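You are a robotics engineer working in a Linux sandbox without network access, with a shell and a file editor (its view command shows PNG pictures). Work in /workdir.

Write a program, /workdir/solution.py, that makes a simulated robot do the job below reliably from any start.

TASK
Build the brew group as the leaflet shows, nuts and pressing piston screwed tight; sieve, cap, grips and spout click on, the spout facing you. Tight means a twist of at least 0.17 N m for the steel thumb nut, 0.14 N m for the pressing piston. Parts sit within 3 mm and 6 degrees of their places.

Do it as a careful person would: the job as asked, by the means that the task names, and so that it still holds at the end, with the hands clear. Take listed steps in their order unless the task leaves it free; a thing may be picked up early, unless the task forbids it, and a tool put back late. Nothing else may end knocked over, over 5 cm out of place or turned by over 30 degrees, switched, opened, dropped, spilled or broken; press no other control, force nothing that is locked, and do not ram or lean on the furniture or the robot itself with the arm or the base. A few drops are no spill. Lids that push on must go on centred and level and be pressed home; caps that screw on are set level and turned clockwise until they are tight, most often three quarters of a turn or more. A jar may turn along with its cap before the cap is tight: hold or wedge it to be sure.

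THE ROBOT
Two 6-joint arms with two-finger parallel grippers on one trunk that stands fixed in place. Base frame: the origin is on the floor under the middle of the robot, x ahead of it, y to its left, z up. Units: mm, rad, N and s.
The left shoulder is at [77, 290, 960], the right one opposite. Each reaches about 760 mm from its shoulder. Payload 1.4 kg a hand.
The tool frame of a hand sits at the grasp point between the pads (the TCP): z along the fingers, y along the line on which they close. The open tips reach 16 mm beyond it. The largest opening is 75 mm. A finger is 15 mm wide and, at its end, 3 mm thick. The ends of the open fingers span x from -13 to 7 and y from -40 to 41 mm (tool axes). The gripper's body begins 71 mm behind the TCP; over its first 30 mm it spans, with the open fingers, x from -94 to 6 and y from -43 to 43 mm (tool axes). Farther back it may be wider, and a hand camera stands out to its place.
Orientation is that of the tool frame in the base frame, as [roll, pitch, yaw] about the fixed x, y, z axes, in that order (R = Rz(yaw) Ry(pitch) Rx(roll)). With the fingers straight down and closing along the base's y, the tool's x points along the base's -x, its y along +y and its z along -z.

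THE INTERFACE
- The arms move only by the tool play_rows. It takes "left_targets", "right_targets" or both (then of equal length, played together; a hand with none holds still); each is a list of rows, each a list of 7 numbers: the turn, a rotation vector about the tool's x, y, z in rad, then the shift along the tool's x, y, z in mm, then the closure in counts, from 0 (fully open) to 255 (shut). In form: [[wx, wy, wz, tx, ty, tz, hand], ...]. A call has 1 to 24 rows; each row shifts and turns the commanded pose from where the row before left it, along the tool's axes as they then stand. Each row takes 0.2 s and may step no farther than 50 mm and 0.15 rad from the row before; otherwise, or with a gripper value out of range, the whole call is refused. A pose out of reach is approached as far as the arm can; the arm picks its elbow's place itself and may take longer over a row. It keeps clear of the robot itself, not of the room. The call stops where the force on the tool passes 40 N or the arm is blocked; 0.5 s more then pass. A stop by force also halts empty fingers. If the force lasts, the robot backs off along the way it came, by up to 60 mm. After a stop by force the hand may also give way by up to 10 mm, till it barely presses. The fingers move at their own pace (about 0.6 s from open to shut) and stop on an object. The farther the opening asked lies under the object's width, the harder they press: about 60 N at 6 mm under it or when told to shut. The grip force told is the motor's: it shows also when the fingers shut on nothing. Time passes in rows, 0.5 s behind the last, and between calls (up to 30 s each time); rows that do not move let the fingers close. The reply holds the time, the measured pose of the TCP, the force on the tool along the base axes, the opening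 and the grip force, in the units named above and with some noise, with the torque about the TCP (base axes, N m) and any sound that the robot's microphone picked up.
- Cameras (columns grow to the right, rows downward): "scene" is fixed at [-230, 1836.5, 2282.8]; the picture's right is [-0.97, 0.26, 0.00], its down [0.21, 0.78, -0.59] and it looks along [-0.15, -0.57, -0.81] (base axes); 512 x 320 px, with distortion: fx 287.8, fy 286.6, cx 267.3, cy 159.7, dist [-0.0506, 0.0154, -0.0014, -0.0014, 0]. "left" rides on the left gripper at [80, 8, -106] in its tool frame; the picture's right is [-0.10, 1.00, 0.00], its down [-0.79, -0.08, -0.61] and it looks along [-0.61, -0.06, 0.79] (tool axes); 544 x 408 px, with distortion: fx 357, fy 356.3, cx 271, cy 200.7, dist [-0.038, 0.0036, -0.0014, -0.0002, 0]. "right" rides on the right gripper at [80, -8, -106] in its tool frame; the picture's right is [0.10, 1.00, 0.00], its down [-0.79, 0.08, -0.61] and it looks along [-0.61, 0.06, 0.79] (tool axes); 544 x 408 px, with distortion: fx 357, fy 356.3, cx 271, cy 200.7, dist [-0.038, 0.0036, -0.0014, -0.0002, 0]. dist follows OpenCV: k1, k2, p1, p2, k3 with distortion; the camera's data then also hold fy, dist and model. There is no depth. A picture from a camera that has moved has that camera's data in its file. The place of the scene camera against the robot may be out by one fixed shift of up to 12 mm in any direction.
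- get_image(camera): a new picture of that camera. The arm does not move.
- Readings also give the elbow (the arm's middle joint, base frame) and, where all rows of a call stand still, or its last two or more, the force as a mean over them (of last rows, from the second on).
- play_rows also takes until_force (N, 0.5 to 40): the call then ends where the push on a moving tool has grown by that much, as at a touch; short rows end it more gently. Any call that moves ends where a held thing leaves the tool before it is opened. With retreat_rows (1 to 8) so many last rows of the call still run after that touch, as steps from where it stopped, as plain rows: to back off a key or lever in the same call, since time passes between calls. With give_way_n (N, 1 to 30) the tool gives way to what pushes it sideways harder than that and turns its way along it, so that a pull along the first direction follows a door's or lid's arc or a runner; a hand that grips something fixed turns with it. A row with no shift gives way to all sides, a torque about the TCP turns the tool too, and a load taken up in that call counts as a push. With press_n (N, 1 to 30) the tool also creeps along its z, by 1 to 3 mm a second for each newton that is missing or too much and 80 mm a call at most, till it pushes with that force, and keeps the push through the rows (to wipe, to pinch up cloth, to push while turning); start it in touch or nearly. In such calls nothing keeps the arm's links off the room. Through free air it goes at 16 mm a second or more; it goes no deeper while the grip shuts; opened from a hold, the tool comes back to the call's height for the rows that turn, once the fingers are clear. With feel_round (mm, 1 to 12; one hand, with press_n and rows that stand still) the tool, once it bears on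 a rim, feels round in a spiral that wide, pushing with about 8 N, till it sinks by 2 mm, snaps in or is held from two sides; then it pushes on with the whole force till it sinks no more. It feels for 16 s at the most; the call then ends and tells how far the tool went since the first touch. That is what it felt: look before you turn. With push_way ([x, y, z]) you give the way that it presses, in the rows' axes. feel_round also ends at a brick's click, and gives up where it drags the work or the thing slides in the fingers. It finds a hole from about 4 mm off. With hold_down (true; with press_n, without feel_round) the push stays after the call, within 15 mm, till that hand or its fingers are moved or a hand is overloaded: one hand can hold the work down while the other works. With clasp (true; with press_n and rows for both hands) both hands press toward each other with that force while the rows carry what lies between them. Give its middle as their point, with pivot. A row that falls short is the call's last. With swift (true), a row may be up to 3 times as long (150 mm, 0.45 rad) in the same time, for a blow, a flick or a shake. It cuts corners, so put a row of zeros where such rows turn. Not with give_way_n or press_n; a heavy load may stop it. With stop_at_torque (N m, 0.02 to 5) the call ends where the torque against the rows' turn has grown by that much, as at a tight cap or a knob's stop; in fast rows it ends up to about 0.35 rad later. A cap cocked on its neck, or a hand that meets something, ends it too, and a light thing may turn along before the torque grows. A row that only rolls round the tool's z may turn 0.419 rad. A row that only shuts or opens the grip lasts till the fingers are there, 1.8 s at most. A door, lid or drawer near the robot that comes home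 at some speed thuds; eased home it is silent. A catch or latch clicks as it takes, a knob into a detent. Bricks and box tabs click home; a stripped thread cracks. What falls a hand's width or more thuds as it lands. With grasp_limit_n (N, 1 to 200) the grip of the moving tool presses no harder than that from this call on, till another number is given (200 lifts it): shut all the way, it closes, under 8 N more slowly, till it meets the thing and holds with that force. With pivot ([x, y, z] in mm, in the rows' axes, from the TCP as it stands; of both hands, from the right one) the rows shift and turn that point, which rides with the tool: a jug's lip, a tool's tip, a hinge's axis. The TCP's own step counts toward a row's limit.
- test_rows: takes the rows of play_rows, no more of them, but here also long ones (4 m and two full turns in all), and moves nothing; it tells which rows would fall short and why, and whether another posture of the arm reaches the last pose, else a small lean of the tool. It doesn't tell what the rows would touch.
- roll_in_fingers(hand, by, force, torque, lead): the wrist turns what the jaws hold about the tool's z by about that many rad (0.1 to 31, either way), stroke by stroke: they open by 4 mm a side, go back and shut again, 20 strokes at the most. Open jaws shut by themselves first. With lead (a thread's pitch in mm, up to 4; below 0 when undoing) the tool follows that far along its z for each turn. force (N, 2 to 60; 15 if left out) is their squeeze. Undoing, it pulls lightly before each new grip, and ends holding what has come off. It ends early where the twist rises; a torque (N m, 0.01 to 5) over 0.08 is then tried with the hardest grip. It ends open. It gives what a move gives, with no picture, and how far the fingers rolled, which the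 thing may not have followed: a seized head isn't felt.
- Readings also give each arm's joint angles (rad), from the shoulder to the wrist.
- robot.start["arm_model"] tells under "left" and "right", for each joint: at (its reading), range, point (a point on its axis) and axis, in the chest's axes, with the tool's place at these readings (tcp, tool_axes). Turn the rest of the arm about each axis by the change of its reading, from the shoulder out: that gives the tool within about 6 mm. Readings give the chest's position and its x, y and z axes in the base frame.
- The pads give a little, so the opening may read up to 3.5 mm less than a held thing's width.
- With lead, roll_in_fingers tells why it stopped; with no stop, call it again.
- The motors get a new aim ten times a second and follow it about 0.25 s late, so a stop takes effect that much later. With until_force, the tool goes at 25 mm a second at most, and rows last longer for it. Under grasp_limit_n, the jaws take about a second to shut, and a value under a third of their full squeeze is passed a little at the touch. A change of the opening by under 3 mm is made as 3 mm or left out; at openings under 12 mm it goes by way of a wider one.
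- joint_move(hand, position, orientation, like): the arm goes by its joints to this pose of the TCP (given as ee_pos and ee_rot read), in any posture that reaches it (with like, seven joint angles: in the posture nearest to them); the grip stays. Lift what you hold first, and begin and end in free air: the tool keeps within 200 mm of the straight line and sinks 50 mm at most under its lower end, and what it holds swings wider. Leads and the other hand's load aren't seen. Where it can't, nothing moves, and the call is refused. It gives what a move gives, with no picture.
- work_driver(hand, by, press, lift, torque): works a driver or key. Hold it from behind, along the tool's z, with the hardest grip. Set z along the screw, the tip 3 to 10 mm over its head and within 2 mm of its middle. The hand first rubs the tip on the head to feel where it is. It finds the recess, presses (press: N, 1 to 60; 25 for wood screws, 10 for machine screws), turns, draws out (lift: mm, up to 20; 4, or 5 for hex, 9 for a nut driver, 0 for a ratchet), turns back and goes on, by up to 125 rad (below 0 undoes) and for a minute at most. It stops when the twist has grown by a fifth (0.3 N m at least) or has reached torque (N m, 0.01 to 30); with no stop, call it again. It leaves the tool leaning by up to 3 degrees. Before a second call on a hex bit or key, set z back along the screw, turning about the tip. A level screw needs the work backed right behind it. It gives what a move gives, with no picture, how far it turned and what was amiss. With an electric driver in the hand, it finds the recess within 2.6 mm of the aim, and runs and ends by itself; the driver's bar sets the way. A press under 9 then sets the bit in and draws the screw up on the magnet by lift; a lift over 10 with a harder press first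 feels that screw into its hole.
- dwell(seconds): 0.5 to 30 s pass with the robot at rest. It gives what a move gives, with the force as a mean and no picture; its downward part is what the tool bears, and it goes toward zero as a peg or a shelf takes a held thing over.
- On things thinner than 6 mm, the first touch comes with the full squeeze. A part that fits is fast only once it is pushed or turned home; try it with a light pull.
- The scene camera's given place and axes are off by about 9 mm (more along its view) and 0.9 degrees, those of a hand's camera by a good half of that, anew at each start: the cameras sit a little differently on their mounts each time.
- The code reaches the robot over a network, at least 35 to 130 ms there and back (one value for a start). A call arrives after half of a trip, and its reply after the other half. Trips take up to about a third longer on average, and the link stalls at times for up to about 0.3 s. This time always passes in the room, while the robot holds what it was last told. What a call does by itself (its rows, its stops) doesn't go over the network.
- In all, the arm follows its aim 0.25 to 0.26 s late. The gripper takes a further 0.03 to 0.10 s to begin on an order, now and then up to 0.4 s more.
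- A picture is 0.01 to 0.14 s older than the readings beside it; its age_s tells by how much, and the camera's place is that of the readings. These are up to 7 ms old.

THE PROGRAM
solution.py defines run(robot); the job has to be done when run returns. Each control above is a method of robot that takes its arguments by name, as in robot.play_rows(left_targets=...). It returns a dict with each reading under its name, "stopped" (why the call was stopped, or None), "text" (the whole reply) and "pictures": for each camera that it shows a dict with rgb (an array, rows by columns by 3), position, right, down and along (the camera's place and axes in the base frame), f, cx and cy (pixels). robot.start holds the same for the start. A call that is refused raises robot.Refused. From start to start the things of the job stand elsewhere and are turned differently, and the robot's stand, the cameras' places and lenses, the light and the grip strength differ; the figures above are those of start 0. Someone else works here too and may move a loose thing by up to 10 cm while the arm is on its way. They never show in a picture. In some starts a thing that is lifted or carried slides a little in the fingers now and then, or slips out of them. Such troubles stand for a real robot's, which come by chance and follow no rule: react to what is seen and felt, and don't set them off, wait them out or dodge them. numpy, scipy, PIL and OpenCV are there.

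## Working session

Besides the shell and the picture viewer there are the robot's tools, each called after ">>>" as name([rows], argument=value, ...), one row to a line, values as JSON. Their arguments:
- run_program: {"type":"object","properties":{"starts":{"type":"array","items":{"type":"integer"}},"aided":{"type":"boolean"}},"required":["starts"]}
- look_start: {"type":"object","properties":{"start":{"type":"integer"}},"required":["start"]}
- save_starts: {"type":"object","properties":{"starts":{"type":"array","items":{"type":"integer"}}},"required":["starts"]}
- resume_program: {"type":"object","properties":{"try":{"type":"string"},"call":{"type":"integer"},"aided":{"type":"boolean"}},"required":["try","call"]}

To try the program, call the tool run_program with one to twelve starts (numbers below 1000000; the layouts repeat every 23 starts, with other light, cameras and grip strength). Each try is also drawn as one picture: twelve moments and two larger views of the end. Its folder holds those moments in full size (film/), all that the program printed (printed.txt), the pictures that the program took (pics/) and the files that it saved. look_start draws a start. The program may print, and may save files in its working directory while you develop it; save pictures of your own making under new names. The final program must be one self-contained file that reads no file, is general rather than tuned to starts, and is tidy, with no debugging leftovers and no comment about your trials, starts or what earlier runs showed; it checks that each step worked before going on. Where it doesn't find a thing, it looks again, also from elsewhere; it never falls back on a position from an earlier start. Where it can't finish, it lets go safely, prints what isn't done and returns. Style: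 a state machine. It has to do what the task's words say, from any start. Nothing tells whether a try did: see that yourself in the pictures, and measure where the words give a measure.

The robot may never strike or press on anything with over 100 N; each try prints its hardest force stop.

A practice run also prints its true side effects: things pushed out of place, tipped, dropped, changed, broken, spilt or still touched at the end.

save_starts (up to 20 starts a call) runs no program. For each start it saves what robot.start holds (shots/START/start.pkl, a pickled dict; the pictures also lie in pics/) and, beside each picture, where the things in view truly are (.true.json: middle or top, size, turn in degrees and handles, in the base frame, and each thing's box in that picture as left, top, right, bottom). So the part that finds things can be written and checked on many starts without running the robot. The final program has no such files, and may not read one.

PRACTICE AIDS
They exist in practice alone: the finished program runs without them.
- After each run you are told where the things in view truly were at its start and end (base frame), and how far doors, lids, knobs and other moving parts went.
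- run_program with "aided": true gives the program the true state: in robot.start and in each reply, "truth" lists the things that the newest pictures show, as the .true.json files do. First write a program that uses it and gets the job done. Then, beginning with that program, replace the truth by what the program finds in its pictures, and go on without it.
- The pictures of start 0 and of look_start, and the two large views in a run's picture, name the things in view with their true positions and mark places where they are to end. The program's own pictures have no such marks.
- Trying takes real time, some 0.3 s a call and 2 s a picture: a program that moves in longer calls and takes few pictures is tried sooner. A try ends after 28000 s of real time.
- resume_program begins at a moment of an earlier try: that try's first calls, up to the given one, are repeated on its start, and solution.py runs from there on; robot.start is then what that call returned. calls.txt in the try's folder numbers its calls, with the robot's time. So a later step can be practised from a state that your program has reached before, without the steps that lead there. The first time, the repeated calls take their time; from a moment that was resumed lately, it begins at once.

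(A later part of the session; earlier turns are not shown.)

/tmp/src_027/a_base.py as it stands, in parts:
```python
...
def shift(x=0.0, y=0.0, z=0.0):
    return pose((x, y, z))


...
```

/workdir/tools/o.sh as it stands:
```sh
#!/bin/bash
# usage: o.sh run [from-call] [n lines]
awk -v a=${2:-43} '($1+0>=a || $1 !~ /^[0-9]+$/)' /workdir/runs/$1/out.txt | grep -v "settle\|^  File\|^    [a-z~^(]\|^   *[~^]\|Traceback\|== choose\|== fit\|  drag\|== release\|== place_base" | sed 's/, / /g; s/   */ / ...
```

```bash
cd /workdir; for s in 10:508 12:386 14:611 12:682; do echo "--- $s"; tools/o.sh 028_start${s%:*} ${s#*:} | grep -v "haul\|== done\|misfit" | cut -c1-190 | head -14; done; grep -B4 "^ 245 == present" runs/028_start13/out.txt | cut -c1-120; grep -h "left the tool" runs/0*/out.txt | wc -l
```

```text
--- 10:508
 508 == fetch thumb nut cpu 149 wall 2196 pics 115 t 1119 rss 345
 512 found thumb nut 0.23 [527.0 -226.0 760.0] yaw -65 lean 90 off [-4.4 -0.5 5.3] true yaw -4.0 tilt 0
 515 found thumb nut 0.21 [530.0 -228.0 759.0] yaw -48 lean 46 off [-1.1 -3.5 3.9] true yaw -4.0 tilt 0
 517 found thumb nut 0.53 [532.0 -225.0 755.0] yaw 6 lean 0 off [0.6 -0.0 0.5] true yaw -4.0 tilt 0
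 519 found thumb nut 0.48 [532.0 -225.0 755.0] yaw 1 lean 0 off [0.7 0.1 0.4] true yaw -4.0 tilt 0
 519 plan seat 0.5 right pick10 put10 w25+20 [0. 0. 0.]
 522 take thumb nut right 0.32 [0.08 -0.23 -0.52]
 525 shut 23.6 24.6 0.89 [-0.31 -0.66 0.63 0.0 0.02 -0.06]
 526 == present thumb nut cpu 154 wall 2262 pics 121 t 1165 rss 345
 527 ! right 1166.7 stopped in row 7 (right hand): the held thing left the tool; the commanded pose is now the measured one ['stopped in row 7 (right hand): the held thing left the tool; the
Trouble: the thumb nut slipped from the fingers.
 528 == recover thumb nut cpu 154 wall 2265 pics 121 t 1168 rss 345
 534 found base 0.48 [376.0 -3.0 810.0] yaw -88 lean 0 off [0.5 1.4 0.2] true yaw -88.0 tilt 0
 534 == fetch thumb nut cpu 157 wall 2279 pics 122 t 1177 rss 345
--- 12:386
 386 == fetch spring cpu 136 wall 1798 pics 86 t 894 rss 344
 386 plan seat 0.7 left pick10 put10 w13+20 [0. 0. 0.]
 389 take spring left 0.65 [-1.1 -0.2 0.3]
 393 shut 12.8 13.4 1.3 [1.4 -1.0 0.6 -0.1 0.3 0.0]
 394 == present spring cpu 137 wall 1823 pics 87 t 914 rss 344
 395 ! left 915.9 stopped in row 7 (left hand): the held thing left the tool; the commanded pose is now the measured one ['stopped in row 7 (left hand): the held thing left the tool; the com
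Trouble: the spring slipped from the fingers.
 396 == recover spring cpu 137 wall 1828 pics 87 t 917 rss 344
 402 found base 0.66 [376.0 -30.0 810.0] yaw -88 lean 0 off [0.8 -1.2 0.0] true yaw -88.0 tilt 0
 402 == fetch spring cpu 138 wall 1842 pics 88 t 926 rss 344
 406 found spring NONE
 410 found spring 0.76 [471.0 161.0 777.0] yaw -3 lean 0 off [1.9 -0.8 -0.0] true yaw -146.0 tilt 0
 412 found spring 0.65 [471.0 161.0 777.0] yaw 1 lean 0 off [1.9 -0.8 -0.0] true yaw -146.0 tilt 0
 412 plan seat 0.7 left pick10 put10 w13+20 [0. 0. 0.]
--- 14:611
 611 == fetch thumb nut cpu 164 wall 2931 pics 112 t 1344 rss 345
 615 found thumb nut 0.37 [524.0 -219.0 755.0] yaw 1 lean 0 off [2.2 -1.2 0.4] true yaw -165.0 tilt 0
 618 found thumb nut 0.39 [524.0 -219.0 755.0] yaw 4 lean 0 off [1.9 -0.8 0.5] true yaw -165.0 tilt 0
 620 found thumb nut 0.16 [523.0 -213.0 755.0] yaw -11 lean 0 off [1.0 4.6 0.3] true yaw -165.0 tilt 0
 623 found thumb nut 0.45 [524.0 -218.0 755.0] yaw 6 lean 0 off [1.9 -0.3 0.5] true yaw -165.0 tilt 0
 623 plan seat 0.1 right pick0 put0 w25+20 [0. 0. 0.]
 625 take thumb nut right 0.65 [-0.04 0.07 0.09]
 632 shut 23.7 24.6 2.4 [1.8 1.6 -0.7 0.9 0.3 -0.5]
 633 ! right 1390.6 stopped in row 6 (right hand): the held thing left the tool; the commanded pose is now the measured one ['stopped in row 6 (right hand): the held thing left the tool; the
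Trouble: the thumb nut slipped from the fingers.
 634 == recover thumb nut cpu 169 wall 2998 pics 118 t 1391 rss 345
 640 found base 0.46 [376.0 -2.0 810.0] yaw -88 lean 0 off [2.2 -1.1 0.2] true yaw -88.0 tilt 0
 640 == fetch thumb nut cpu 173 wall 3013 pics 119 t 1401 rss 345
 644 found thumb nut 0.48 [526.0 -220.0 755.0] yaw -3 lean 0 off [2.1 -0.6 0.4] true yaw -179.0 tilt 0
--- 12:682
Trouble: the spring slipped from the fingers.
 682 == fetch thumb nut cpu 178 wall 3288 pics 129 t 1554 rss 344
 686 found thumb nut 0.22 [522.0 -246.0 759.0] yaw 55 lean 46 off [1.1 -1.7 3.9] true yaw 178.0 tilt 0
 689 found thumb nut 0.48 [524.0 -246.0 755.0] yaw 0 lean 0 off [2.7 -2.3 0.5] true yaw 178.0 tilt 0
 689 plan seat 0.2 right pick0 put0 w25+20 [0. 0. 0.]
 692 take thumb nut right 0.63 [1.2 1.1 0.4]
 696 shut 22.6 24.6 1.4 [-0.9 -0.1 0.8 1.2 -1.1 -0.6]
 697 == present thumb nut cpu 180 wall 3341 pics 133 t 1590 rss 344
 702 anew thumb nut 0.22 [-5.0 -0.2 -2.8 -0.3 11.2 0.1]
 702 scores [0.73 0.0 0.47 0.0 0.0 0.12 0.0 0.0 0.5 0.47 0.66 0.6 0.2] hand [-0.0 -3.9 -1.1 6.2 -0.5 -0.1] shift [[-0.0 -0.4 0.1] [0.1 -0.1 1.2]] mine [34.5 2.4 152.5] true [39.1 1.6 150.0] 
 705 anew thumb nut 0.12 [-6.2 -0.6 -1.8 0.3 2.6 1.3]
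 705 scores [0.73 0.0 0.45 0.0 0.0 0.16 0.0 0.0 0.48 0.47 0.68 0.7 0.06] hand [-1.0 -8.4 1.1 -5.7 0.1 -1.8] shift [[-0.1 -0.2 -0.1] [0.4 0.2 1.4]] mine [30.9 4.1 154.4] true [43.1 2.5 150.0]
Trouble: the thumb nut is not seen over its seat.
 705 == recover thumb nut cpu 185 wall 3383 pics 137 t 1605 rss 344
 240      settle 1.7 0.78 [1] [0.0, 1.5, 0.0, -6.2, -5.1, 0.0]
 241      settle 2.6 1.1 [1] [0.0, 1.6, 0.0, -11.0, -0.7, 0.0]
 242      settle 2.3 1.0 [1] [0.0, 1.7, 0.0, -9.7, -0.9, 0.0]
 244   shut 4.2 5.8 2.3 [-0.11, -0.05, 0.62, -0.3, 0.1, 0.31]
 245 == present piston ring cpu 121 wall 1247 pics 55 t 600 rss 344
30
```

```bash
cd /workdir; cat tools/v.py; python3 tools/v.py 028_start12:702 705 028_start10:512 028_start14:620
```

```text
import sys,cv2,numpy as np
"""v.py run:call ... -> pics/a.png (overlays, two per row)"""
ims=[]
for a in sys.argv[1:]:
    if ':' in a: run,a=a.split(':')
    im=cv2.imread('/workdir/runs/%s/v%04d.jpg'%(run,int(a))); ims+=[im[:,k:k+420] for k in range(0,im.shape[1],420)]
c=4 if len(ims)>3 else len(ims)
while len(ims)%c: ims.append(ims[0]*0)
cv2.imwrite('/workdir/pics/a.png',cv2.resize(np.vstack([np.hstack(ims[i:i+c]) for i in range(0,len(ims),c)]),None,fx=0.85,fy=0.85,interpolation=cv2.INTER_AREA))
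```

View /workdir/pics/a.png

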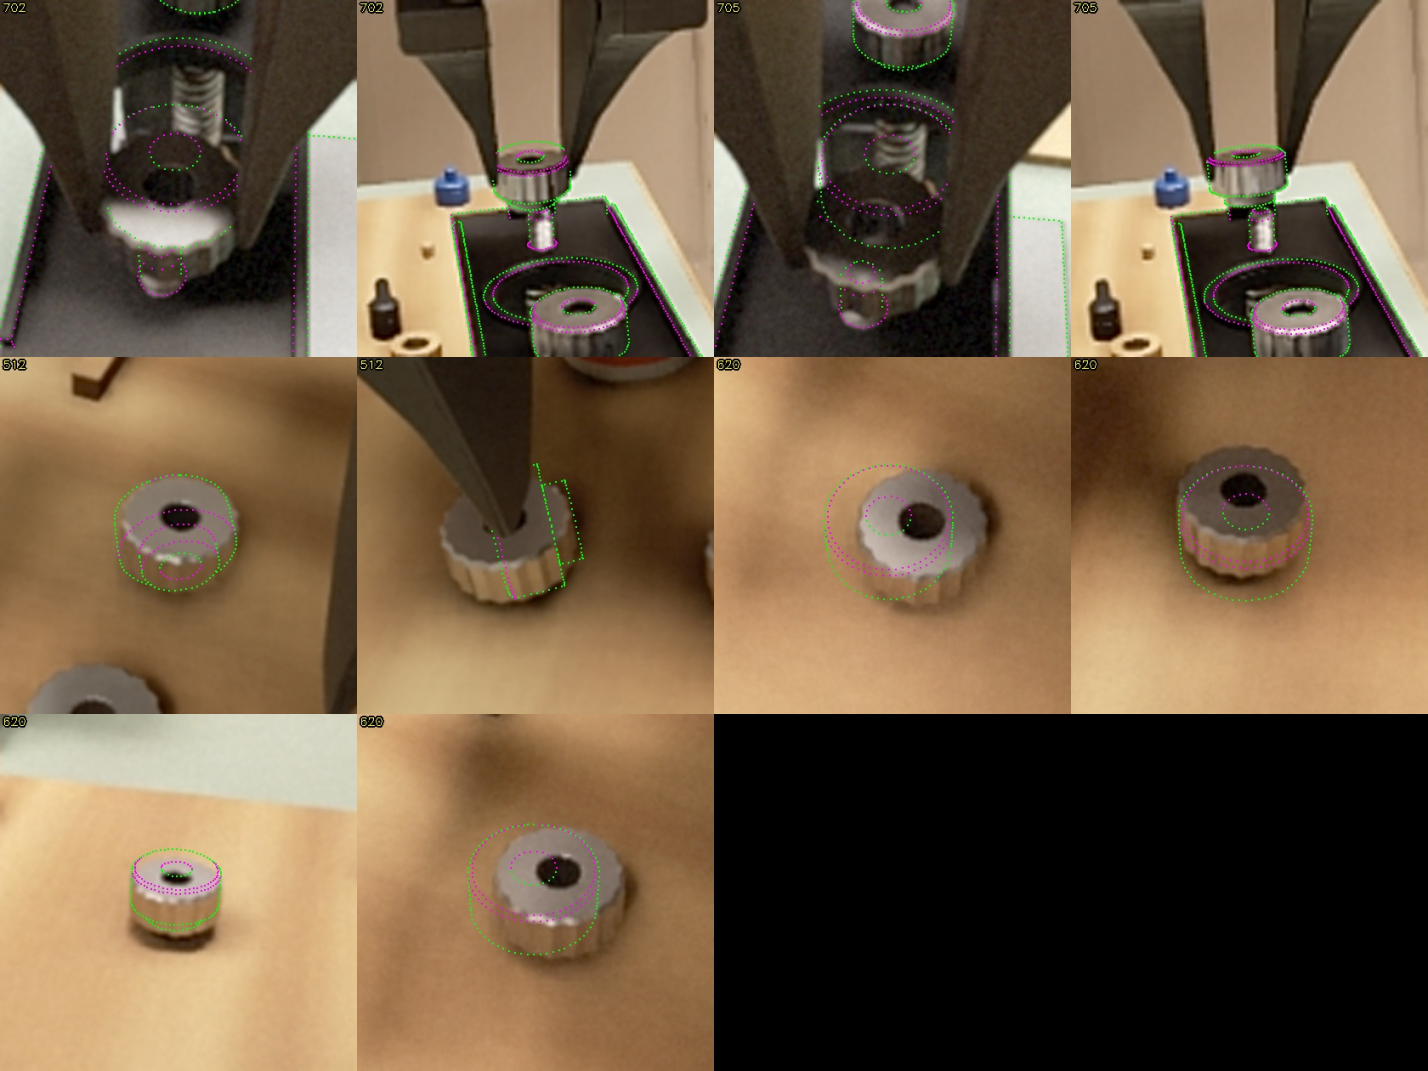

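```bash
cd /workdir; cat src/i_find.py
```

```text
# ---------------------------------------------------------------- finding things

LYING_FLAT, LYING_ANYHOW = sigmas((5, 5, 0.1), (0.1, 0.1, 12)), sigmas((5, 5, 2), (8, 8, 12))
FOUND = 0.42  # the likeness from which a match counts
IN_HOLDER = sigmas((2, 2, 0.1), 1)


def painted(kind, points):
    """Which points of a part bear its telling colour."""
    return points[:, 2] > (31 if kind == "locking pin" else -1)


@functools.cache
def probes(kind, count=48):
    """Points spread evenly over a part's coloured faces."""
    cloud = SOLIDS[kind].cloud[painted(kind, SOLIDS[kind].cloud)]
    chosen, gaps = [], np.linalg.norm(cloud - cloud.mean(0), axis=1) + 1000
    for _ in range(count):
        chosen.append(cloud[gaps.argmax()])
        gaps = np.minimum(gaps, np.linalg.norm(cloud - chosen[-1], axis=1))
    return np.array(chosen)


def lean_of(kind, T):
    lean = angle_between(T[:3, 2], Z)
    return min(lean, np.pi - lean) if kind in EITHER_WAY_UP else lean


def likeness(kind, shot, view, item):
    """How well a picture bears out a fitted part (0 to 1), and the number of edge points that tell."""
    edges = view.edges(item, 200)
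    if len(edges[0]) < 10:
        return 0.0, 0
    _, pixels, normals = view.traced(item, edges)
    miss, clear = shot.picture.nearest_edges(pixels, normals, 2)
    on_edge = np.average(clear * np.exp(-(miss / 1.2) ** 2), weights=np.where(edges[3], 1, 0.4))
    rim = edges[3] & painted(kind, edges[0])
    if kind == "thumb nut":  # its flank mirrors what lies round it
        rim &= (edges[0] - item.solid.middle) @ chained(item.links)[2, :3] > 2.5
    eye = apply(inv(chained(item.links)), chained(view.camera)[:3, 3])
    beside = edges[0] + 1.5 * edges[2]
    rim[rim] = ~item.solid.hides((2 * beside - eye)[rim], eye)
    inside, outside = shot.colours_at([pixels - 2 * normals, pixels + 2.5 * normals], PAINT[kind])
    return (on_edge + ((inside - outside) * rim).sum() / (rim.sum() + 3)) / 2, len(pixels)


def mean_likeness(kind, item, shots, views):
    scores, counts = np.transpose([likeness(kind, shot, view, item) for shot, view in zip(shots, views)])
    return scores @ counts / (counts.sum() + 3)


def fit_anew(kind, item, shots, views, spread):
    """Fits the second link of an item again from scattered starts, all else held. Tells whether that was clearly better."""
    anchor, link, *rest = item.links
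    best = mean_likeness(kind, item, shots, views) + 0.04, None
    for twist in RANDOM.normal(0, spread, (6 if best[0] > 0.6 else 24, 6)):
        trial = Shown(item.solid, [Link(anchor.T), Link(nudge(link.prior, twist), 4 * np.linalg.inv(link.information)), *rest])
        alone = [View(view.picture, [Link(chained(view.camera))], [trial] + view.in_front_of(item)) for view in views]
        fit(alone, (9, 7, 5, 3, 2, 1.5), 120)
        best = max(best, (mean_likeness(kind, trial, shots, alone), trial.links[1].T), key=first)
    if best[1] is not None:
        trace('  anew', kind, best[0], offset(link.T, best[1]) * [1, 1, 1, 57, 57, 57])
        link.T = link.prior = best[1]
    return best[1] is not None


def fit_thing(kind, T, shots, others, spread, reaches=(6, 5, 4, 3, 2, 1.5), riders=()):
    """Fits a part near a pose to some pictures, with the things that ride on it. Gives its likeness and pose."""
    middle, things = apply(T, SOLIDS[kind].middle), [Thing(kind, np.eye(4)), *riders]
    place = Link(pose(middle), spread)
    items = [Shown(thing.solid, [place, Link(pose(-middle) @ T @ thing.T)]) for thing in things]
    views = [shot.view(items + shot.screens(others, middle, SOLIDS[kind].radius), Link(shot.tool, sigmas(0.25, 0.02)))
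             for shot in shots]
    fit(views, reaches, 160)
    scores, counts, distances = np.transpose([(*likeness(thing.kind, shot, view, item), np.linalg.norm(shot.camera[:3, 3] - middle))
                                              for shot, view in zip(shots, views) for thing, item in zip(things, items)])
    counts *= (300 / distances) ** 2
    return scores @ counts / (counts.sum() + 10), chained(items[0].links)


def fit_by_colour(kind, T, shots):
    """Draws a large part from afar onto the outline of its colour."""
    item = Shown(SOLIDS[kind], [Link(pose(T[:3, 3]), LYING_FLAT), Link(pose(R=T[:3, :3]))])
    views = [shot.view([item]) for shot in shots]
    for shot, view in zip(shots, views):
        view.picture = ColourPicture(shot, PAINT[kind], {"table", "wood"} - {*PAINT[kind]})
    fit(views, (30, 30, 20, 20, 12, 12, 7), 160)
    return chained(item.links)


def label_contrast(T, shots):
    """How much print the pictures show where the base, in this pose, has its label."""
    points = apply(T, list(itertools.product(np.arange(-80, -12.0), (-55, -53, -51, -49), [10.4])))
    contrasts = []
    for shot in shots:
        seen = (shot.at(points, shot.free) > 0) & ~shot.view([Thing("base", T).shown()]).hidden(points)
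        if seen.mean() > 0.4:
            grey = shot.at(points[seen], shot.picture.smooth).mean(1)
            contrasts.append(np.ptp(np.percentile(grey, (20, 80))) / grey.mean())
    return np.median(contrasts) if contrasts else 0.1


def refit_base(T, shots, others, riders):
    """Likeness and pose of the base near a pose."""
    starts = [fit_by_colour("base", T, shots), *[T @ turn(Z, yaw * DEG) for yaw in (0, -9, 9)]]
    return max((fit_thing("base", T, shots, others, LYING_FLAT, (12, 9, 7, 5, 3, 2, 1.5), riders) for T in starts), key=first)


class Search:
    """Looks for things in a set of pictures: by their colours first, then by their edges."""

    def __init__(self, bench, shots, known):
        self.bench, self.shots, self.known = bench, shots, list(known)
        self.free = {shot: shot.uncovered(known) & ~on_plan(bench.foreign, shot.floor_points(4)).repeat(4, 0).repeat(4, 1)
                     for shot in shots}
        self.votes = {}

    def add(self, thing):
        self.known.append(thing)
        for shot in self.shots:
            self.free[shot] &= shot.uncovered([thing])

    def evidence(self, points, shots):
        """The share of the pictures that show the colour sought at each point."""
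        votes = sum(np.float32(shot.at(points, self.votes[shot])) for shot in shots)
        return votes[..., 0] / (votes[..., 1] + 75)

    def best_shots(self, point, radius, most):
        """Near and clear views of a place, from different sides."""
        points = point + 0.5 * radius * np.array(list(itertools.product((-1, 0, 1), (-1, 0, 1), [0])))
        ways = np.array([shot.camera[:3, 3] - point for shot in self.shots])
        worth = np.array([shot.at(points, self.free[shot]).mean() for shot in self.shots]) / np.linalg.norm(ways, axis=1)
        chosen = []
        while len(chosen) < most and worth.max() > 1 / 1500:
            chosen.append(worth.argmax())
            worth *= (0.5 + np.linalg.norm(unit(ways) - unit(ways[chosen[-1]]), axis=1)).clip(0, 1)
            worth[chosen] = 0
        return [self.shots[k] for k in chosen]

    def spots(self, kind, count, near, within):
        """Where the colour of a part is densest."""
        solid, ground = SOLIDS[kind], self.bench.ground(PLAN)[..., None] - TABLE
        size = np.ptp(solid.extremes, axis=0)
        levels = [self.evidence(PLAN + (ground + z) * Z, self.shots) for z in np.arange(7, np.clip(size[2], 8, 60), 13)]
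        density = cv2.GaussianBlur(sum(np.power(levels, 3)), (0, 0), np.sort(size)[1] / 3 / CELL)
        density[self.bench.foreign | ~IN_REACH | (np.linalg.norm(PLAN[..., :2] - near[:2], axis=2) > within)] = 0
        for _ in range(count):
            peak = np.unravel_index(density.argmax(), density.shape)
            if density[peak] > 0.015:
                yield PLAN[peak] + ground[peak] * Z
            density[np.linalg.norm(PLAN - PLAN[peak], axis=2) < solid.radius + 10] = 0

    def best_cover(self, kind, T, reach, yaws, shots):
        """Of the poses round T, the one that covers most of the colour sought."""
        points = apply(T, probes(kind))
        centre, span = points.mean(0), np.linspace(-reach, reach, 5)
        moves = np.array([shift(x, y) @ pose(centre) for x in span for y in span])[:, None]
        moves = (moves @ np.array([turn(Z, yaw * DEG) @ pose(-centre) for yaw in yaws])).reshape(-1, 4, 4)
        cover = (self.evidence(points @ moves[:, :3, :3].transpose(0, 2, 1) + moves[:, None, :3, 3], shots) ** 2).mean(1)
        return cover.max(), moves[cover.argmax()] @ T

    def guesses(self, kind, spot, shots):
        """The likeliest poses near a spot, over all the ways that a part can lie."""
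        radius, found = SOLIDS[kind].radius, []
        around = spot + radius * np.array(list(itertools.product(*[np.linspace(-0.6, 0.6, 9)] * 2, [0])))
        levels = np.arange(self.bench.ground(around).min(), 757, 7.7) if self.bench.uneven(around) else spot[2:]
        for rest in rests(kind):
            yaws = np.arange(0, 360 / len(symmetries(kind)) if abs(rest[2, 2]) > 0.99 else 360, 15)
            centred = pose((spot - apply(rest, probes(kind)).mean(0)) * [1, 1, 0]) @ rest
            for sector, level in itertools.product(np.array_split(yaws, -(-len(yaws) // 12)), levels):
                _, T = self.best_cover(kind, shift(z=level) @ centred, 3 + radius / 4, sector, shots)
                cover, T = self.best_cover(kind, T, 1 + radius / 12, (-5, 0, 5), shots)
                found.append((cover * (1 - 0.06 * lean_of(kind, T)), T))
        found.sort(key=first, reverse=True)
        return [T for cover, T in found[:6] if cover > max(0.06, 0.75 * found[0][0])]

    def fitted(self, kind, T, shots):
        """A guess fitted as it lies flat, or as it leans where there is something to lean on."""
        reaches = (6, 5, 4, 3, 2, 1.5)
        if SOLIDS[kind].radius > 50:
            T, reaches = fit_by_colour(kind, T, shots), (9, 7) + reaches
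        score, T = fit_thing(kind, T, shots, self.known, LYING_FLAT, reaches)
        points = apply(T, SOLIDS[kind].cloud)
        if kind != "base" and self.bench.uneven(points):
            aside = [0 * X, 5 * X, -5 * X, 5 * Y, -5 * Y] if SOLIDS[kind].radius > 50 else [0 * X]
            starts = [T] + [self.bench.dropped(kind, pose(move) @ T) for move in aside]
            leaning = max((fit_thing(kind, T, shots, self.known, LYING_ANYHOW, (6, 6) + reaches) for T in starts), key=first)
            score, T = leaning if leaning[0] > score + 0.03 else (score, T)
        elif abs(points[:, 2].min() - self.bench.ground(points).min()) > 4:
            score -= 0.3
        return score - 0.03 * lean_of(kind, T) * (kind != "locking pin"), T

    def find(self, kind, near=np.zeros(3), within=2000, thorough=False):
        """The likeness and pose of the best match for a part. A thorough search starts many fits round each guess."""
        self.votes = {shot: np.dstack([sum(shot.palette[name] for name in PAINT[kind]) * free, 255 * free])
                      for shot, free in self.free.items()}
        best = 0.0, None
        for T in self.bench.racked(kind):
            middle = apply(T, SOLIDS[kind].middle)
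            shots = self.best_shots(middle, SOLIDS[kind].radius, 4)
            vacant = all(np.linalg.norm(thing.middle - middle) > 15 for thing in self.known)
            if shots and vacant and np.linalg.norm((middle - near)[:2]) < within:
                score, T = fit_thing(kind, T, shots, self.known, IN_HOLDER)
                best = max(best, (score + 0.15, T), key=first)
        for spot in self.spots(kind, 3 if thorough else 7, near, within) if best[0] < 0.55 else ():
            shots = self.best_shots(spot + SOLIDS[kind].radius / 3 * Z, SOLIDS[kind].radius, 4)
            guesses = self.guesses(kind, spot, shots) if shots else []
            if thorough:
                jolts = RANDOM.normal(0, [SOLIDS[kind].radius / 12] * 2 + [0, 7 * DEG], (12, 4))
                guesses = [pose(spot) @ standing(*jolt) @ pose(-spot) @ T for jolt, T in zip(jolts, itertools.cycle(guesses))]
            fits = [self.fitted(kind, T, shots) for T in guesses]
            trace('     ', kind, spot, len(shots), [(round(s, 2), round(lean_of(kind, T) / DEG)) for s, T in fits], level=2)
            best = max([best, *fits], key=first)
            if best[0] > 0.6:
                break
        return best if thorough or best[0] > FOUND else max(best, self.find(kind, near, within, True), key=first)
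```

```bash
cd /workdir; tools/o.sh 028_start14 490 | grep -v "haul\|== done\|== fetch\|found\|== check\|== present\|plan\|take\|== insert" | sed 's/scores \[.*\( [0-9.]*\)\] hand/sc\1 hand/; s/shift.*mine/mine/; s/ z \[.*//; s/cpu.*wall/w/' | awk '$1<612 || $1>775' | cut -c1-150
```

```text
 492 sc 0.58 hand [0.06 -0.05 0.01 0.02 0.03 0.03] mine [-1.0 1.1 151.7] true [-1.0 1.0 154.0] tilt 
 496 over 0.56 [-0.0 -0.0] [-1.2 0.6 4.9 -0.2 0.3 -0.2]
 497 peck [-1.1 -0.5 -3.7 -0.9 -0.5 -0.1]
 498 slid [0.3 0.4 3.9 0.7 0.1 -0.2]
 499 push 4 1 [1.1 1.4 4.5 0.8 0.1 -0.3]
 500 push 9 2.5 [-0.3 -0.3 2.9 0.6 -0.0 -0.1]
 504 anew head plate 0.57 [2.3 0.5 4.0 -1.1 0.2 0.2]
 504 misfit head plate 0.58 [0.7 0.8 4.3 -2.2 0.1 -0.3] mine [0.7 1.1 132.0] true [1.0 1.0 134.0] tilt 2
 508 misfit head plate 0.67 [0.7 1.0 4.1 -2.3 0.4 -0.4] mine [0.8 1.3 131.8] true [1.0 1.0 134.0] tilt 2
 508 == regrip head plate w 2280 pics 101 t 1107 rss 345
 511 shut 56.2 58 0.93 [-0.16 0.83 0.36 -0.04 0.09 -0.28]
 512 push 4 1 [-0.7 0.1 -0.5 -2.6 0.6 -0.4]
 516 misfit head plate 0.59 [0.19 0.14 -0.85 -0.28 0.21 0.11] mine [0.2 0.2 126.9] true [0.0 0.0 129.0] tilt 0
 528 shut 22.2 24.6 1.1 [-0.86 0.02 0.7 -0.53 -0.04 -0.09]
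 534 sc 0.27 hand [0.04 0.23 0.77 0.43 -0.13 0.01] mine [-40.7 -0.7 151.0] true [-41.0 -0.6 152.0] t
 536 over 0.44 [0.0 -0.0] [-0.6 -0.9 4.2 0.4 -0.1 0.3]
 537 peck [-0.6 -0.1 -3.7 1.2 -0.5 0.4]
 538 run on 10 lag [-6.9 -25.7 13.9 9.1 -8.5 -15.0] off [0.9 -0.5 1.1 0.2 -0.1 -0.4]
 542 misfit thumb nut 0.37 [-0.1 0.2 6.9 0.0 0.3 0.1] mine [-40.1 0.2 141.5] true [-40.0 0.4 142.0] tilt 0
 542 == screw thumb nut w 2435 pics 110 t 1175 rss 345
 542 sweep 9.4 left 10 0.0
 547 stroke True off [-1.6 0.8 1.1 -0.5 0.1 -0.3] 24.1 [-0.03 -0.11 0.06]
 550 stroke True off [0.2 0.9 1.3 -0.2 0.5 -0.3] 24.1 [-0.04 -0.1 0.04]
 553 stroke True off [0.16 0.79 0.22 -0.45 0.47 -0.39] 24.1 [0.0 -0.08 0.06]
 556 stroke True off [0.15 0.85 0.57 -0.28 0.46 -0.31] 24.1 [-0.07 -0.11 0.08]
 559 stroke True off [-0.3 0.72 -0.54 -0.48 0.48 -0.32] 24.4 [0.0 -0.06 0.04]
 562 stroke True off [-0.1 0.66 0.67 -0.46 0.34 -0.57] 24.1 [-0.05 -0.12 0.02]
 565 stroke True off [0.34 0.72 0.79 -0.45 0.48 -0.46] 24.4 [-0.02 -0.1 0.03]
 568 stroke True off [-0.36 0.57 0.84 -0.35 0.55 -0.6] 24.1 [0.0 -0.09 0.07]
 571 tighten -28.0 [-1.0 0.6 0.4 -0.2 1.6 -19.4] [0.02 -0.22 0.06] 23.3
 572 tighten -26.1 [-2.9 -0.2 0.2 -3.6 1.2 -21.4] [0.01 -0.21 0.04] 23.3
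 575 misfit thumb nut 0.34 [-0.3 0.4 4.2 -0.5 -0.1 0.4] mine [-40.3 0.5 138.9] true [-40.0 0.4 138.0] tilt 0
 575 == screw thumb nut w 2664 pics 111 t 1260 rss 345
 575 sweep 9.4 left 10 0.0
 580 stroke True off [-1.1 0.9 0.1 -0.7 -0.0 -0.2] 24.1 [-0.06 -0.1 0.03]
 583 stroke True off [-0.0 1.1 1.4 -0.3 0.4 -0.4] 24.1 [-0.03 -0.11 0.03]
 586 stroke True off [-0.41 0.79 0.23 -0.72 0.32 -0.17] 24.1 [-0.04 -0.04 0.05]
 589 stroke True off [0.02 0.81 -0.18 -0.5 0.04 -0.37] 24.1 [-0.09 -0.06 0.02]
 592 stroke True off [-0.9 1.1 0.5 -0.3 0.1 -0.6] 24.1 [-0.07 -0.15 0.04]
 595 stroke True off [0.68 0.94 0.98 -0.31 0.42 -0.54] 24.1 [-0.06 -0.09 0.04]
 598 stroke True off [-0.2 0.8 1.4 -0.5 0.6 -1.0] 24.1 [-0.07 -0.07 0.16]
 601 tighten -15.0 [-0.0 0.5 1.4 0.1 -1.1 -32.4] [0.05 -0.18 0.14] 23.3
 602 tighten -16.0 [-2.5 -0.3 -0.0 -1.8 -0.9 -31.4] [0.04 -0.21 0.15] 23.3
 604 ! left 1336.1 stopped in row 6 (left hand): the torque grew by the amount asked; the commanded pose is now the measured one ['stopped in row 6 (l
 605 stroke False off [-1.2 3.3 1.8 -1.0 0.1 -78.3] 22.6 [-0.07 0.0 0.05]
 608 tighten -8.0 [0.0 -0.9 -0.5 -1.2 -2.6 -39.4] [0.33 0.03 0.22] 23.7
 611 misfit thumb nut 0.31 [0.2 0.1 1.1 0.6 0.6 0.3] mine [-39.7 -0.0 135.7] true [-40.0 0.4 135.0] tilt 0
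Trouble: the thumb nut slipped from the fingers.
 776 peck [0.48 -0.62 -0.8 0.58 -0.91 -0.14]
 779 over 0.72 [0.17 -0.17] [-1.4 -0.6 6.2 0.3 -0.1 -0.2]
 780 peck [0.7 -0.4 -0.6 0.8 -1.0 -0.1]
 781 stir [0.5 -0.1 -11.1 1.5 -1.8 -0.2]
 782 slid [0.0 -0.1 3.9 0.3 -0.2 0.1]
 783 run on 8 lag [-5.2 -19.0 4.6 19.2 -10.4 -14.7] off [0.36 -0.12 0.96 -0.16 -0.06 -0.23]
 787 misfit pressing piston 0.69 [-0.0 0.2 2.7 0.4 0.2 -0.0] mine [-0.2 0.0 137.3] true [-1.0 0.0 138.0] tilt 0
 787 == screw pressing piston w 3823 pics 136 t 1719 rss 345
 787 sweep 9.2 left 10 0.0
 793 stroke True off [-0.8 0.8 1.0 -0.5 -0.1 -0.6] 27.0 [-0.08 -0.09 0.09]
 796 stroke True off [0.44 0.69 -0.46 -0.28 0.24 -0.54] 27.4 [-0.12 -0.08 0.07]
 799 stroke True off [1.3 0.9 0.0 -0.3 0.3 -0.4] 26.6 [-0.07 -0.2 0.07]
 802 stroke True off [0.16 0.98 -0.04 -0.3 0.46 -0.64] 27.4 [-0.09 -0.12 0.08]
 805 ! left 1771.1 stopped in row 9 (left hand): the torque grew by the amount asked; the commanded pose is now the measured one ['stopped in row 9 (l
 806 stroke False off [2.2 -1.8 -0.2 -0.7 0.2 -42.9] 27.4 [-0.04 0.03 0.2]
 809 tighten -7.0 [-1.0 -0.3 0.4 0.7 -1.7 -37.5] [0.01 0.01 0.27] 26.6
 812 misfit pressing piston 0.72 [0.05 0.21 -0.29 0.52 -0.27 -0.01] mine [-0.5 -0.0 134.3] true [-1.0 0.0 135.0] tilt 0
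 824 shut 10.4 11.8 0.91 [-0.8 0.3 0.3 1.9 -0.5 -0.8]
 830 sc 0.6 hand [-0.19 0.97 0.04 0.22 0.37 -0.01] mine [3.8 1.4 181.8] true [3.0 0.
 837 over 1.2 [0.0 -0.0] [1.0 -0.1 6.3 1.1 -2.7 -0.7]
 838 peck [1.2 0.1 -0.0 1.8 -2.6 -0.8]
 843 over 0.43 [0.01 0.16] [-0.2 -0.4 2.2 1.5 -1.7 -0.6]
 844 peck [-2.9 -0.1 -5.4 2.6 -1.6 -1.0]
 845 slid [-1.6 -0.3 -0.4 0.5 -0.6 -0.5]
 849 misfit plunger 0.61 [0.56 0.13 -0.01 -0.86 0.13 -0.01] mine [0.3 0.2 159.2] true [0.0 0.0 160.0] tilt 0
 860 shut 22.6 23.9 0.53 [0.29 -0.56 0.56 -0.03 0.24 0.18]
 867 sc 0.5 hand [-0.0 0.1 1.5 -0.4 0.0 0.0] mine [-0.7 -0.9 191.6] true [-1.0 -1.0 
 870 over 0.69 [0.0 0.0] [-1.2 0.2 5.8 -0.1 0.1 -0.2]
 871 peck [-0.26 0.72 -0.98 -0.14 -0.96 -0.16]
 873 over 0.33 [0.06 -0.43] [-0.2 -0.1 6.5 -0.2 -0.1 -0.1]
```

```bash
cd /workdir; cat > tools/p.sh <<'E'
#!/bin/bash
# p.sh run lo hi [extra grep -v]
/workdir/tools/o.sh $1 $2 2000 | awk -v b=$3 '$1+0<=b && $1 ~ /^[0-9]+$/' | grep -v "haul\|== done\|== check\|== present\|== insert\|${4:-XXX}" | sed 's/scores \[.*\( [-0-9.]*\)\] hand/sc\1 hand/; s/shift.*mine/mine/; s/ z \[.*//; s/cpu.*//; s/stopped in row.*\[//' | cut -c1-150
E
chmod +x tools/p.sh; sed -i 's/cut -c1-200/cut -c1-320/' tools/o.sh; tools/p.sh 028_start6 139 248 "over\|found"; echo; tools/p.sh 028_start10 640 760 "over\|stroke\|found"; echo; tools/p.sh 028_start12 813 862 "found [^p]\|found pl"
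```

```text
 139 misfit ejector piston 0.62 [-1.5 1.2 -0.3 0.8 0.6 0.5] mine [-1.2 0.9 37.2] true [-1.1 0.9 38.0] tilt 0
 139 == fetch locking pin 
 149 plan bench 3.1 left pick24 put24 w14+20 [406. -67. 755.]
 152 take locking pin left 0.73 [-0.5 -0.6 2.1]
 156 shut 12.2 13.9 0.59 [0.02 0.55 -0.36 0.04 -0.14 -0.2]
 162 == fetch locking pin 
 168 plan seat 2.1 right pick42 put48 w14+20 [0. 0. 0.]
 170 take locking pin right 0.84 [-0.7 -0.24 -0.02]
 173 shut 12.2 13.9 0.4 [0.54 0.67 0.47 -0.15 -0.03 0.02]
 180 sc 0.59 hand [0.06 -0.29 -0.55 -0.18 -0.06 -0.02] mine [4.5 -46.0 28.3] true [4.0 -45.8 29.0] tilt 2
 188 peck [2.1 1.0 2.0 -1.3 -0.1 0.2]
 189 stir [0.6 5.2 -1.8 -1.8 0.3 0.1]
 193 peck [2.5 -0.2 -0.5 -1.4 0.2 0.1]
 194 stir [4.3 2.1 -1.7 -1.7 0.2 -0.0]
 200 peck [6.2 -7.0 -0.5 -1.4 1.8 0.9]
 201 stir [8.5 -6.0 -1.9 -1.6 1.9 0.9]
 205 peck [2.8 1.3 2.2 -1.8 0.5 -0.4]
 206 stir [0.4 2.9 -2.1 -2.1 1.0 -0.5]
 209 peck [1.7 -0.7 -0.3 -1.8 0.8 -0.2]
 210 stir [4.6 -1.2 -1.5 -2.4 0.8 -0.9]
 212 peck [1.9 -0.7 -0.8 -2.3 0.7 -0.2]
 213 stir [1.8 1.4 -1.1 -2.6 0.7 -0.0]
 218 sc 0.61 hand [-0.6 -1.6 -0.3 -1.7 0.6 0.0] mine [6.3 -47.4 26.7] true [6.2 -47.6 27.0] tilt 2
 222 peck [-1.3 2.4 2.0 -3.8 1.1 0.3]
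 223 stir [-2.0 3.8 -2.3 -4.3 1.6 -0.2]
 227 peck [0.9 1.8 0.2 -4.3 1.4 -1.0]
 228 stir [1.8 3.6 -0.3 -4.8 1.4 -1.4]
 232 peck [-1.8 4.6 2.1 -2.5 0.4 -0.0]
 233 stir [-3.1 3.8 -1.4 -2.8 0.8 -0.2]
 237 peck [0.5 3.3 0.2 -2.9 0.5 -0.6]
 238 stir [1.8 2.8 -0.2 -3.4 0.5 -0.9]
 242 peck [0.5 1.4 1.5 -3.3 0.4 0.2]
 243 stir [-0.3 -2.4 -12.2 -5.2 1.7 -1.1]
 244 slid [-0.6 -1.2 -0.2 0.0 -0.1 0.8]
 248 misfit locking pin 0.71 [-0.1 1.3 0.6 1.9 0.4 0.1] mine [6.1 -13.6 26.6] true [6.1 -12.5 28.0] tilt 2
 248 == clear_way piston ring 

 644 plan seat 0.1 right pick0 put0 w25+20 [0. 0. 0.]
 646 take thumb nut right 0.44 [0.26 -0.39 -0.77]
 652 shut 22.9 24.6 2.9 [1.2 3.0 -0.3 1.8 -0.4 -1.1]
 658 anew thumb nut 0.16 [-4.6 -0.1 -2.2 -0.4 9.2 -0.0]
 658 sc 0.16 hand [0.1 -4.1 2.4 7.1 -0.4 -0.1] mine [38.0 1.1 153.7] true [42.0 0.5 151.0] tilt 0
 661 anew thumb nut 0.17 [3.2 0.2 -4.4 -0.5 15.0 -0.2]
 661 sc 0.17 hand [0.3 4.2 1.4 8.7 -0.5 0.2] mine [46.6 1.9 151.6] true [47.1 2.4 148.0] tilt 7
 664 anew thumb nut 0.17 [-6.4 -0.4 -4.5 0.2 20.6 0.0]
 664 sc 0.18 hand [-0.4 -4.6 5.0 16.8 0.1 -0.4] mine [37.4 2.1 155.0] true [44.1 1.5 147.0] tilt 16
 675 peck [-0.6 0.6 7.7 -0.2 -0.5 -0.2]
 683 peck [-0.2 0.1 7.8 -1.5 -1.7 -0.4]
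 691 peck [-0.8 -0.1 8.1 -2.0 -2.2 -0.5]
 692 stir [-0.4 -0.9 8.3 -1.8 -2.1 -0.3]
 701 peck [-0.9 0.0 7.8 -1.9 -1.9 -0.7]
 708 peck [-0.5 -0.5 7.8 -0.7 -0.7 -0.3]
 712 peck [-1.0 -0.2 7.9 -0.8 -1.2 -0.4]
 713 stir [-0.2 -1.1 8.2 -0.7 -1.1 -0.2]
 718 anew thumb nut 0.24 [-4.0 0.1 -2.5 1.1 4.4 -0.9]
 718 sc 0.24 hand [0.1 -1.2 2.9 5.5 1.7 0.1] mine [37.9 0.2 156.8] true [44.0 0.5 144.0] tilt 33
 721 anew thumb nut 0.21 [2.8 0.1 3.5 0.7 2.7 -1.1]
 721 sc 0.21 hand [0.4 0.4 -6.3 2.9 1.0 0.5] mine [39.9 0.8 151.4] true [44.0 0.5 144.0] tilt 39
 727 peck [-0.5 -0.5 4.6 1.7 1.1 0.1]
 729 peck [-0.8 -0.3 4.7 1.7 1.1 0.1]
 731 peck [-0.7 -0.3 4.9 1.7 1.0 0.1]
 732 stir [-1.1 0.3 5.0 1.8 1.0 -0.1]
 735 peck [-0.6 -0.2 4.8 1.6 0.8 -0.0]
 739 peck [-0.8 -0.3 4.8 1.5 0.7 -0.0]
 745 peck [-0.7 -0.3 5.0 1.5 0.6 -0.0]
 746 stir [-0.9 0.1 5.0 1.7 0.6 -0.1]
 751 anew thumb nut 0.23 [3.9 -0.2 1.2 -0.0 -19.4 0.9]
 751 sc 0.21 hand [-0.2 2.3 -3.5 -13.8 0.4 -1.0] mine [44.8 0.5 149.8] true [45.0 0.4 145.0] tilt 41
 756 anew thumb nut 0.26 [1.7 -0.2 5.1 -2.1 -24.0 1.0]
 756 sc 0.25 hand [0.3 -1.9 -3.8 -25.9 -2.6 -0.8] mine [41.9 0.1 150.8] true [42.0 0.5 151.0] tilt 27
 759 sc 0.19 hand [0.0 0.09 0.33 -0.79 0.1 -0.0] mine [39.6 0.6 155.7] true [39.0 0.6 156.0] tilt 2

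 813 misfit thumb nut 0.31 [-0.1 -0.8 2.5 0.8 1.4 0.1] mine [40.1 -0.9 137.1] true [40.0 -0.4 135.0] tilt 0
 813 == search pressing piston 
 850 found pressing piston 0.61 [516.0 -394.0 778.0] yaw 5 lean 0 off [1.8 -1.6 -0.2] true yaw -2.0 tilt 0
 850 == fetch pressing piston 
 854 found pressing piston 0.54 [517.0 -394.0 778.0] yaw -7 lean 0 off [2.8 -2.4 -0.2] true yaw -2.0 tilt 0
 854 plan seat 0.1 right pick0 put0 w28+20 [0. 0. 0.]
 856 take pressing piston right 0.59 [1.9 -0.6 1.7]
 860 shut 26.9 27.8 1.2 [1.0 -0.37 -0.72 -0.1 -0.04 -0.01]
```

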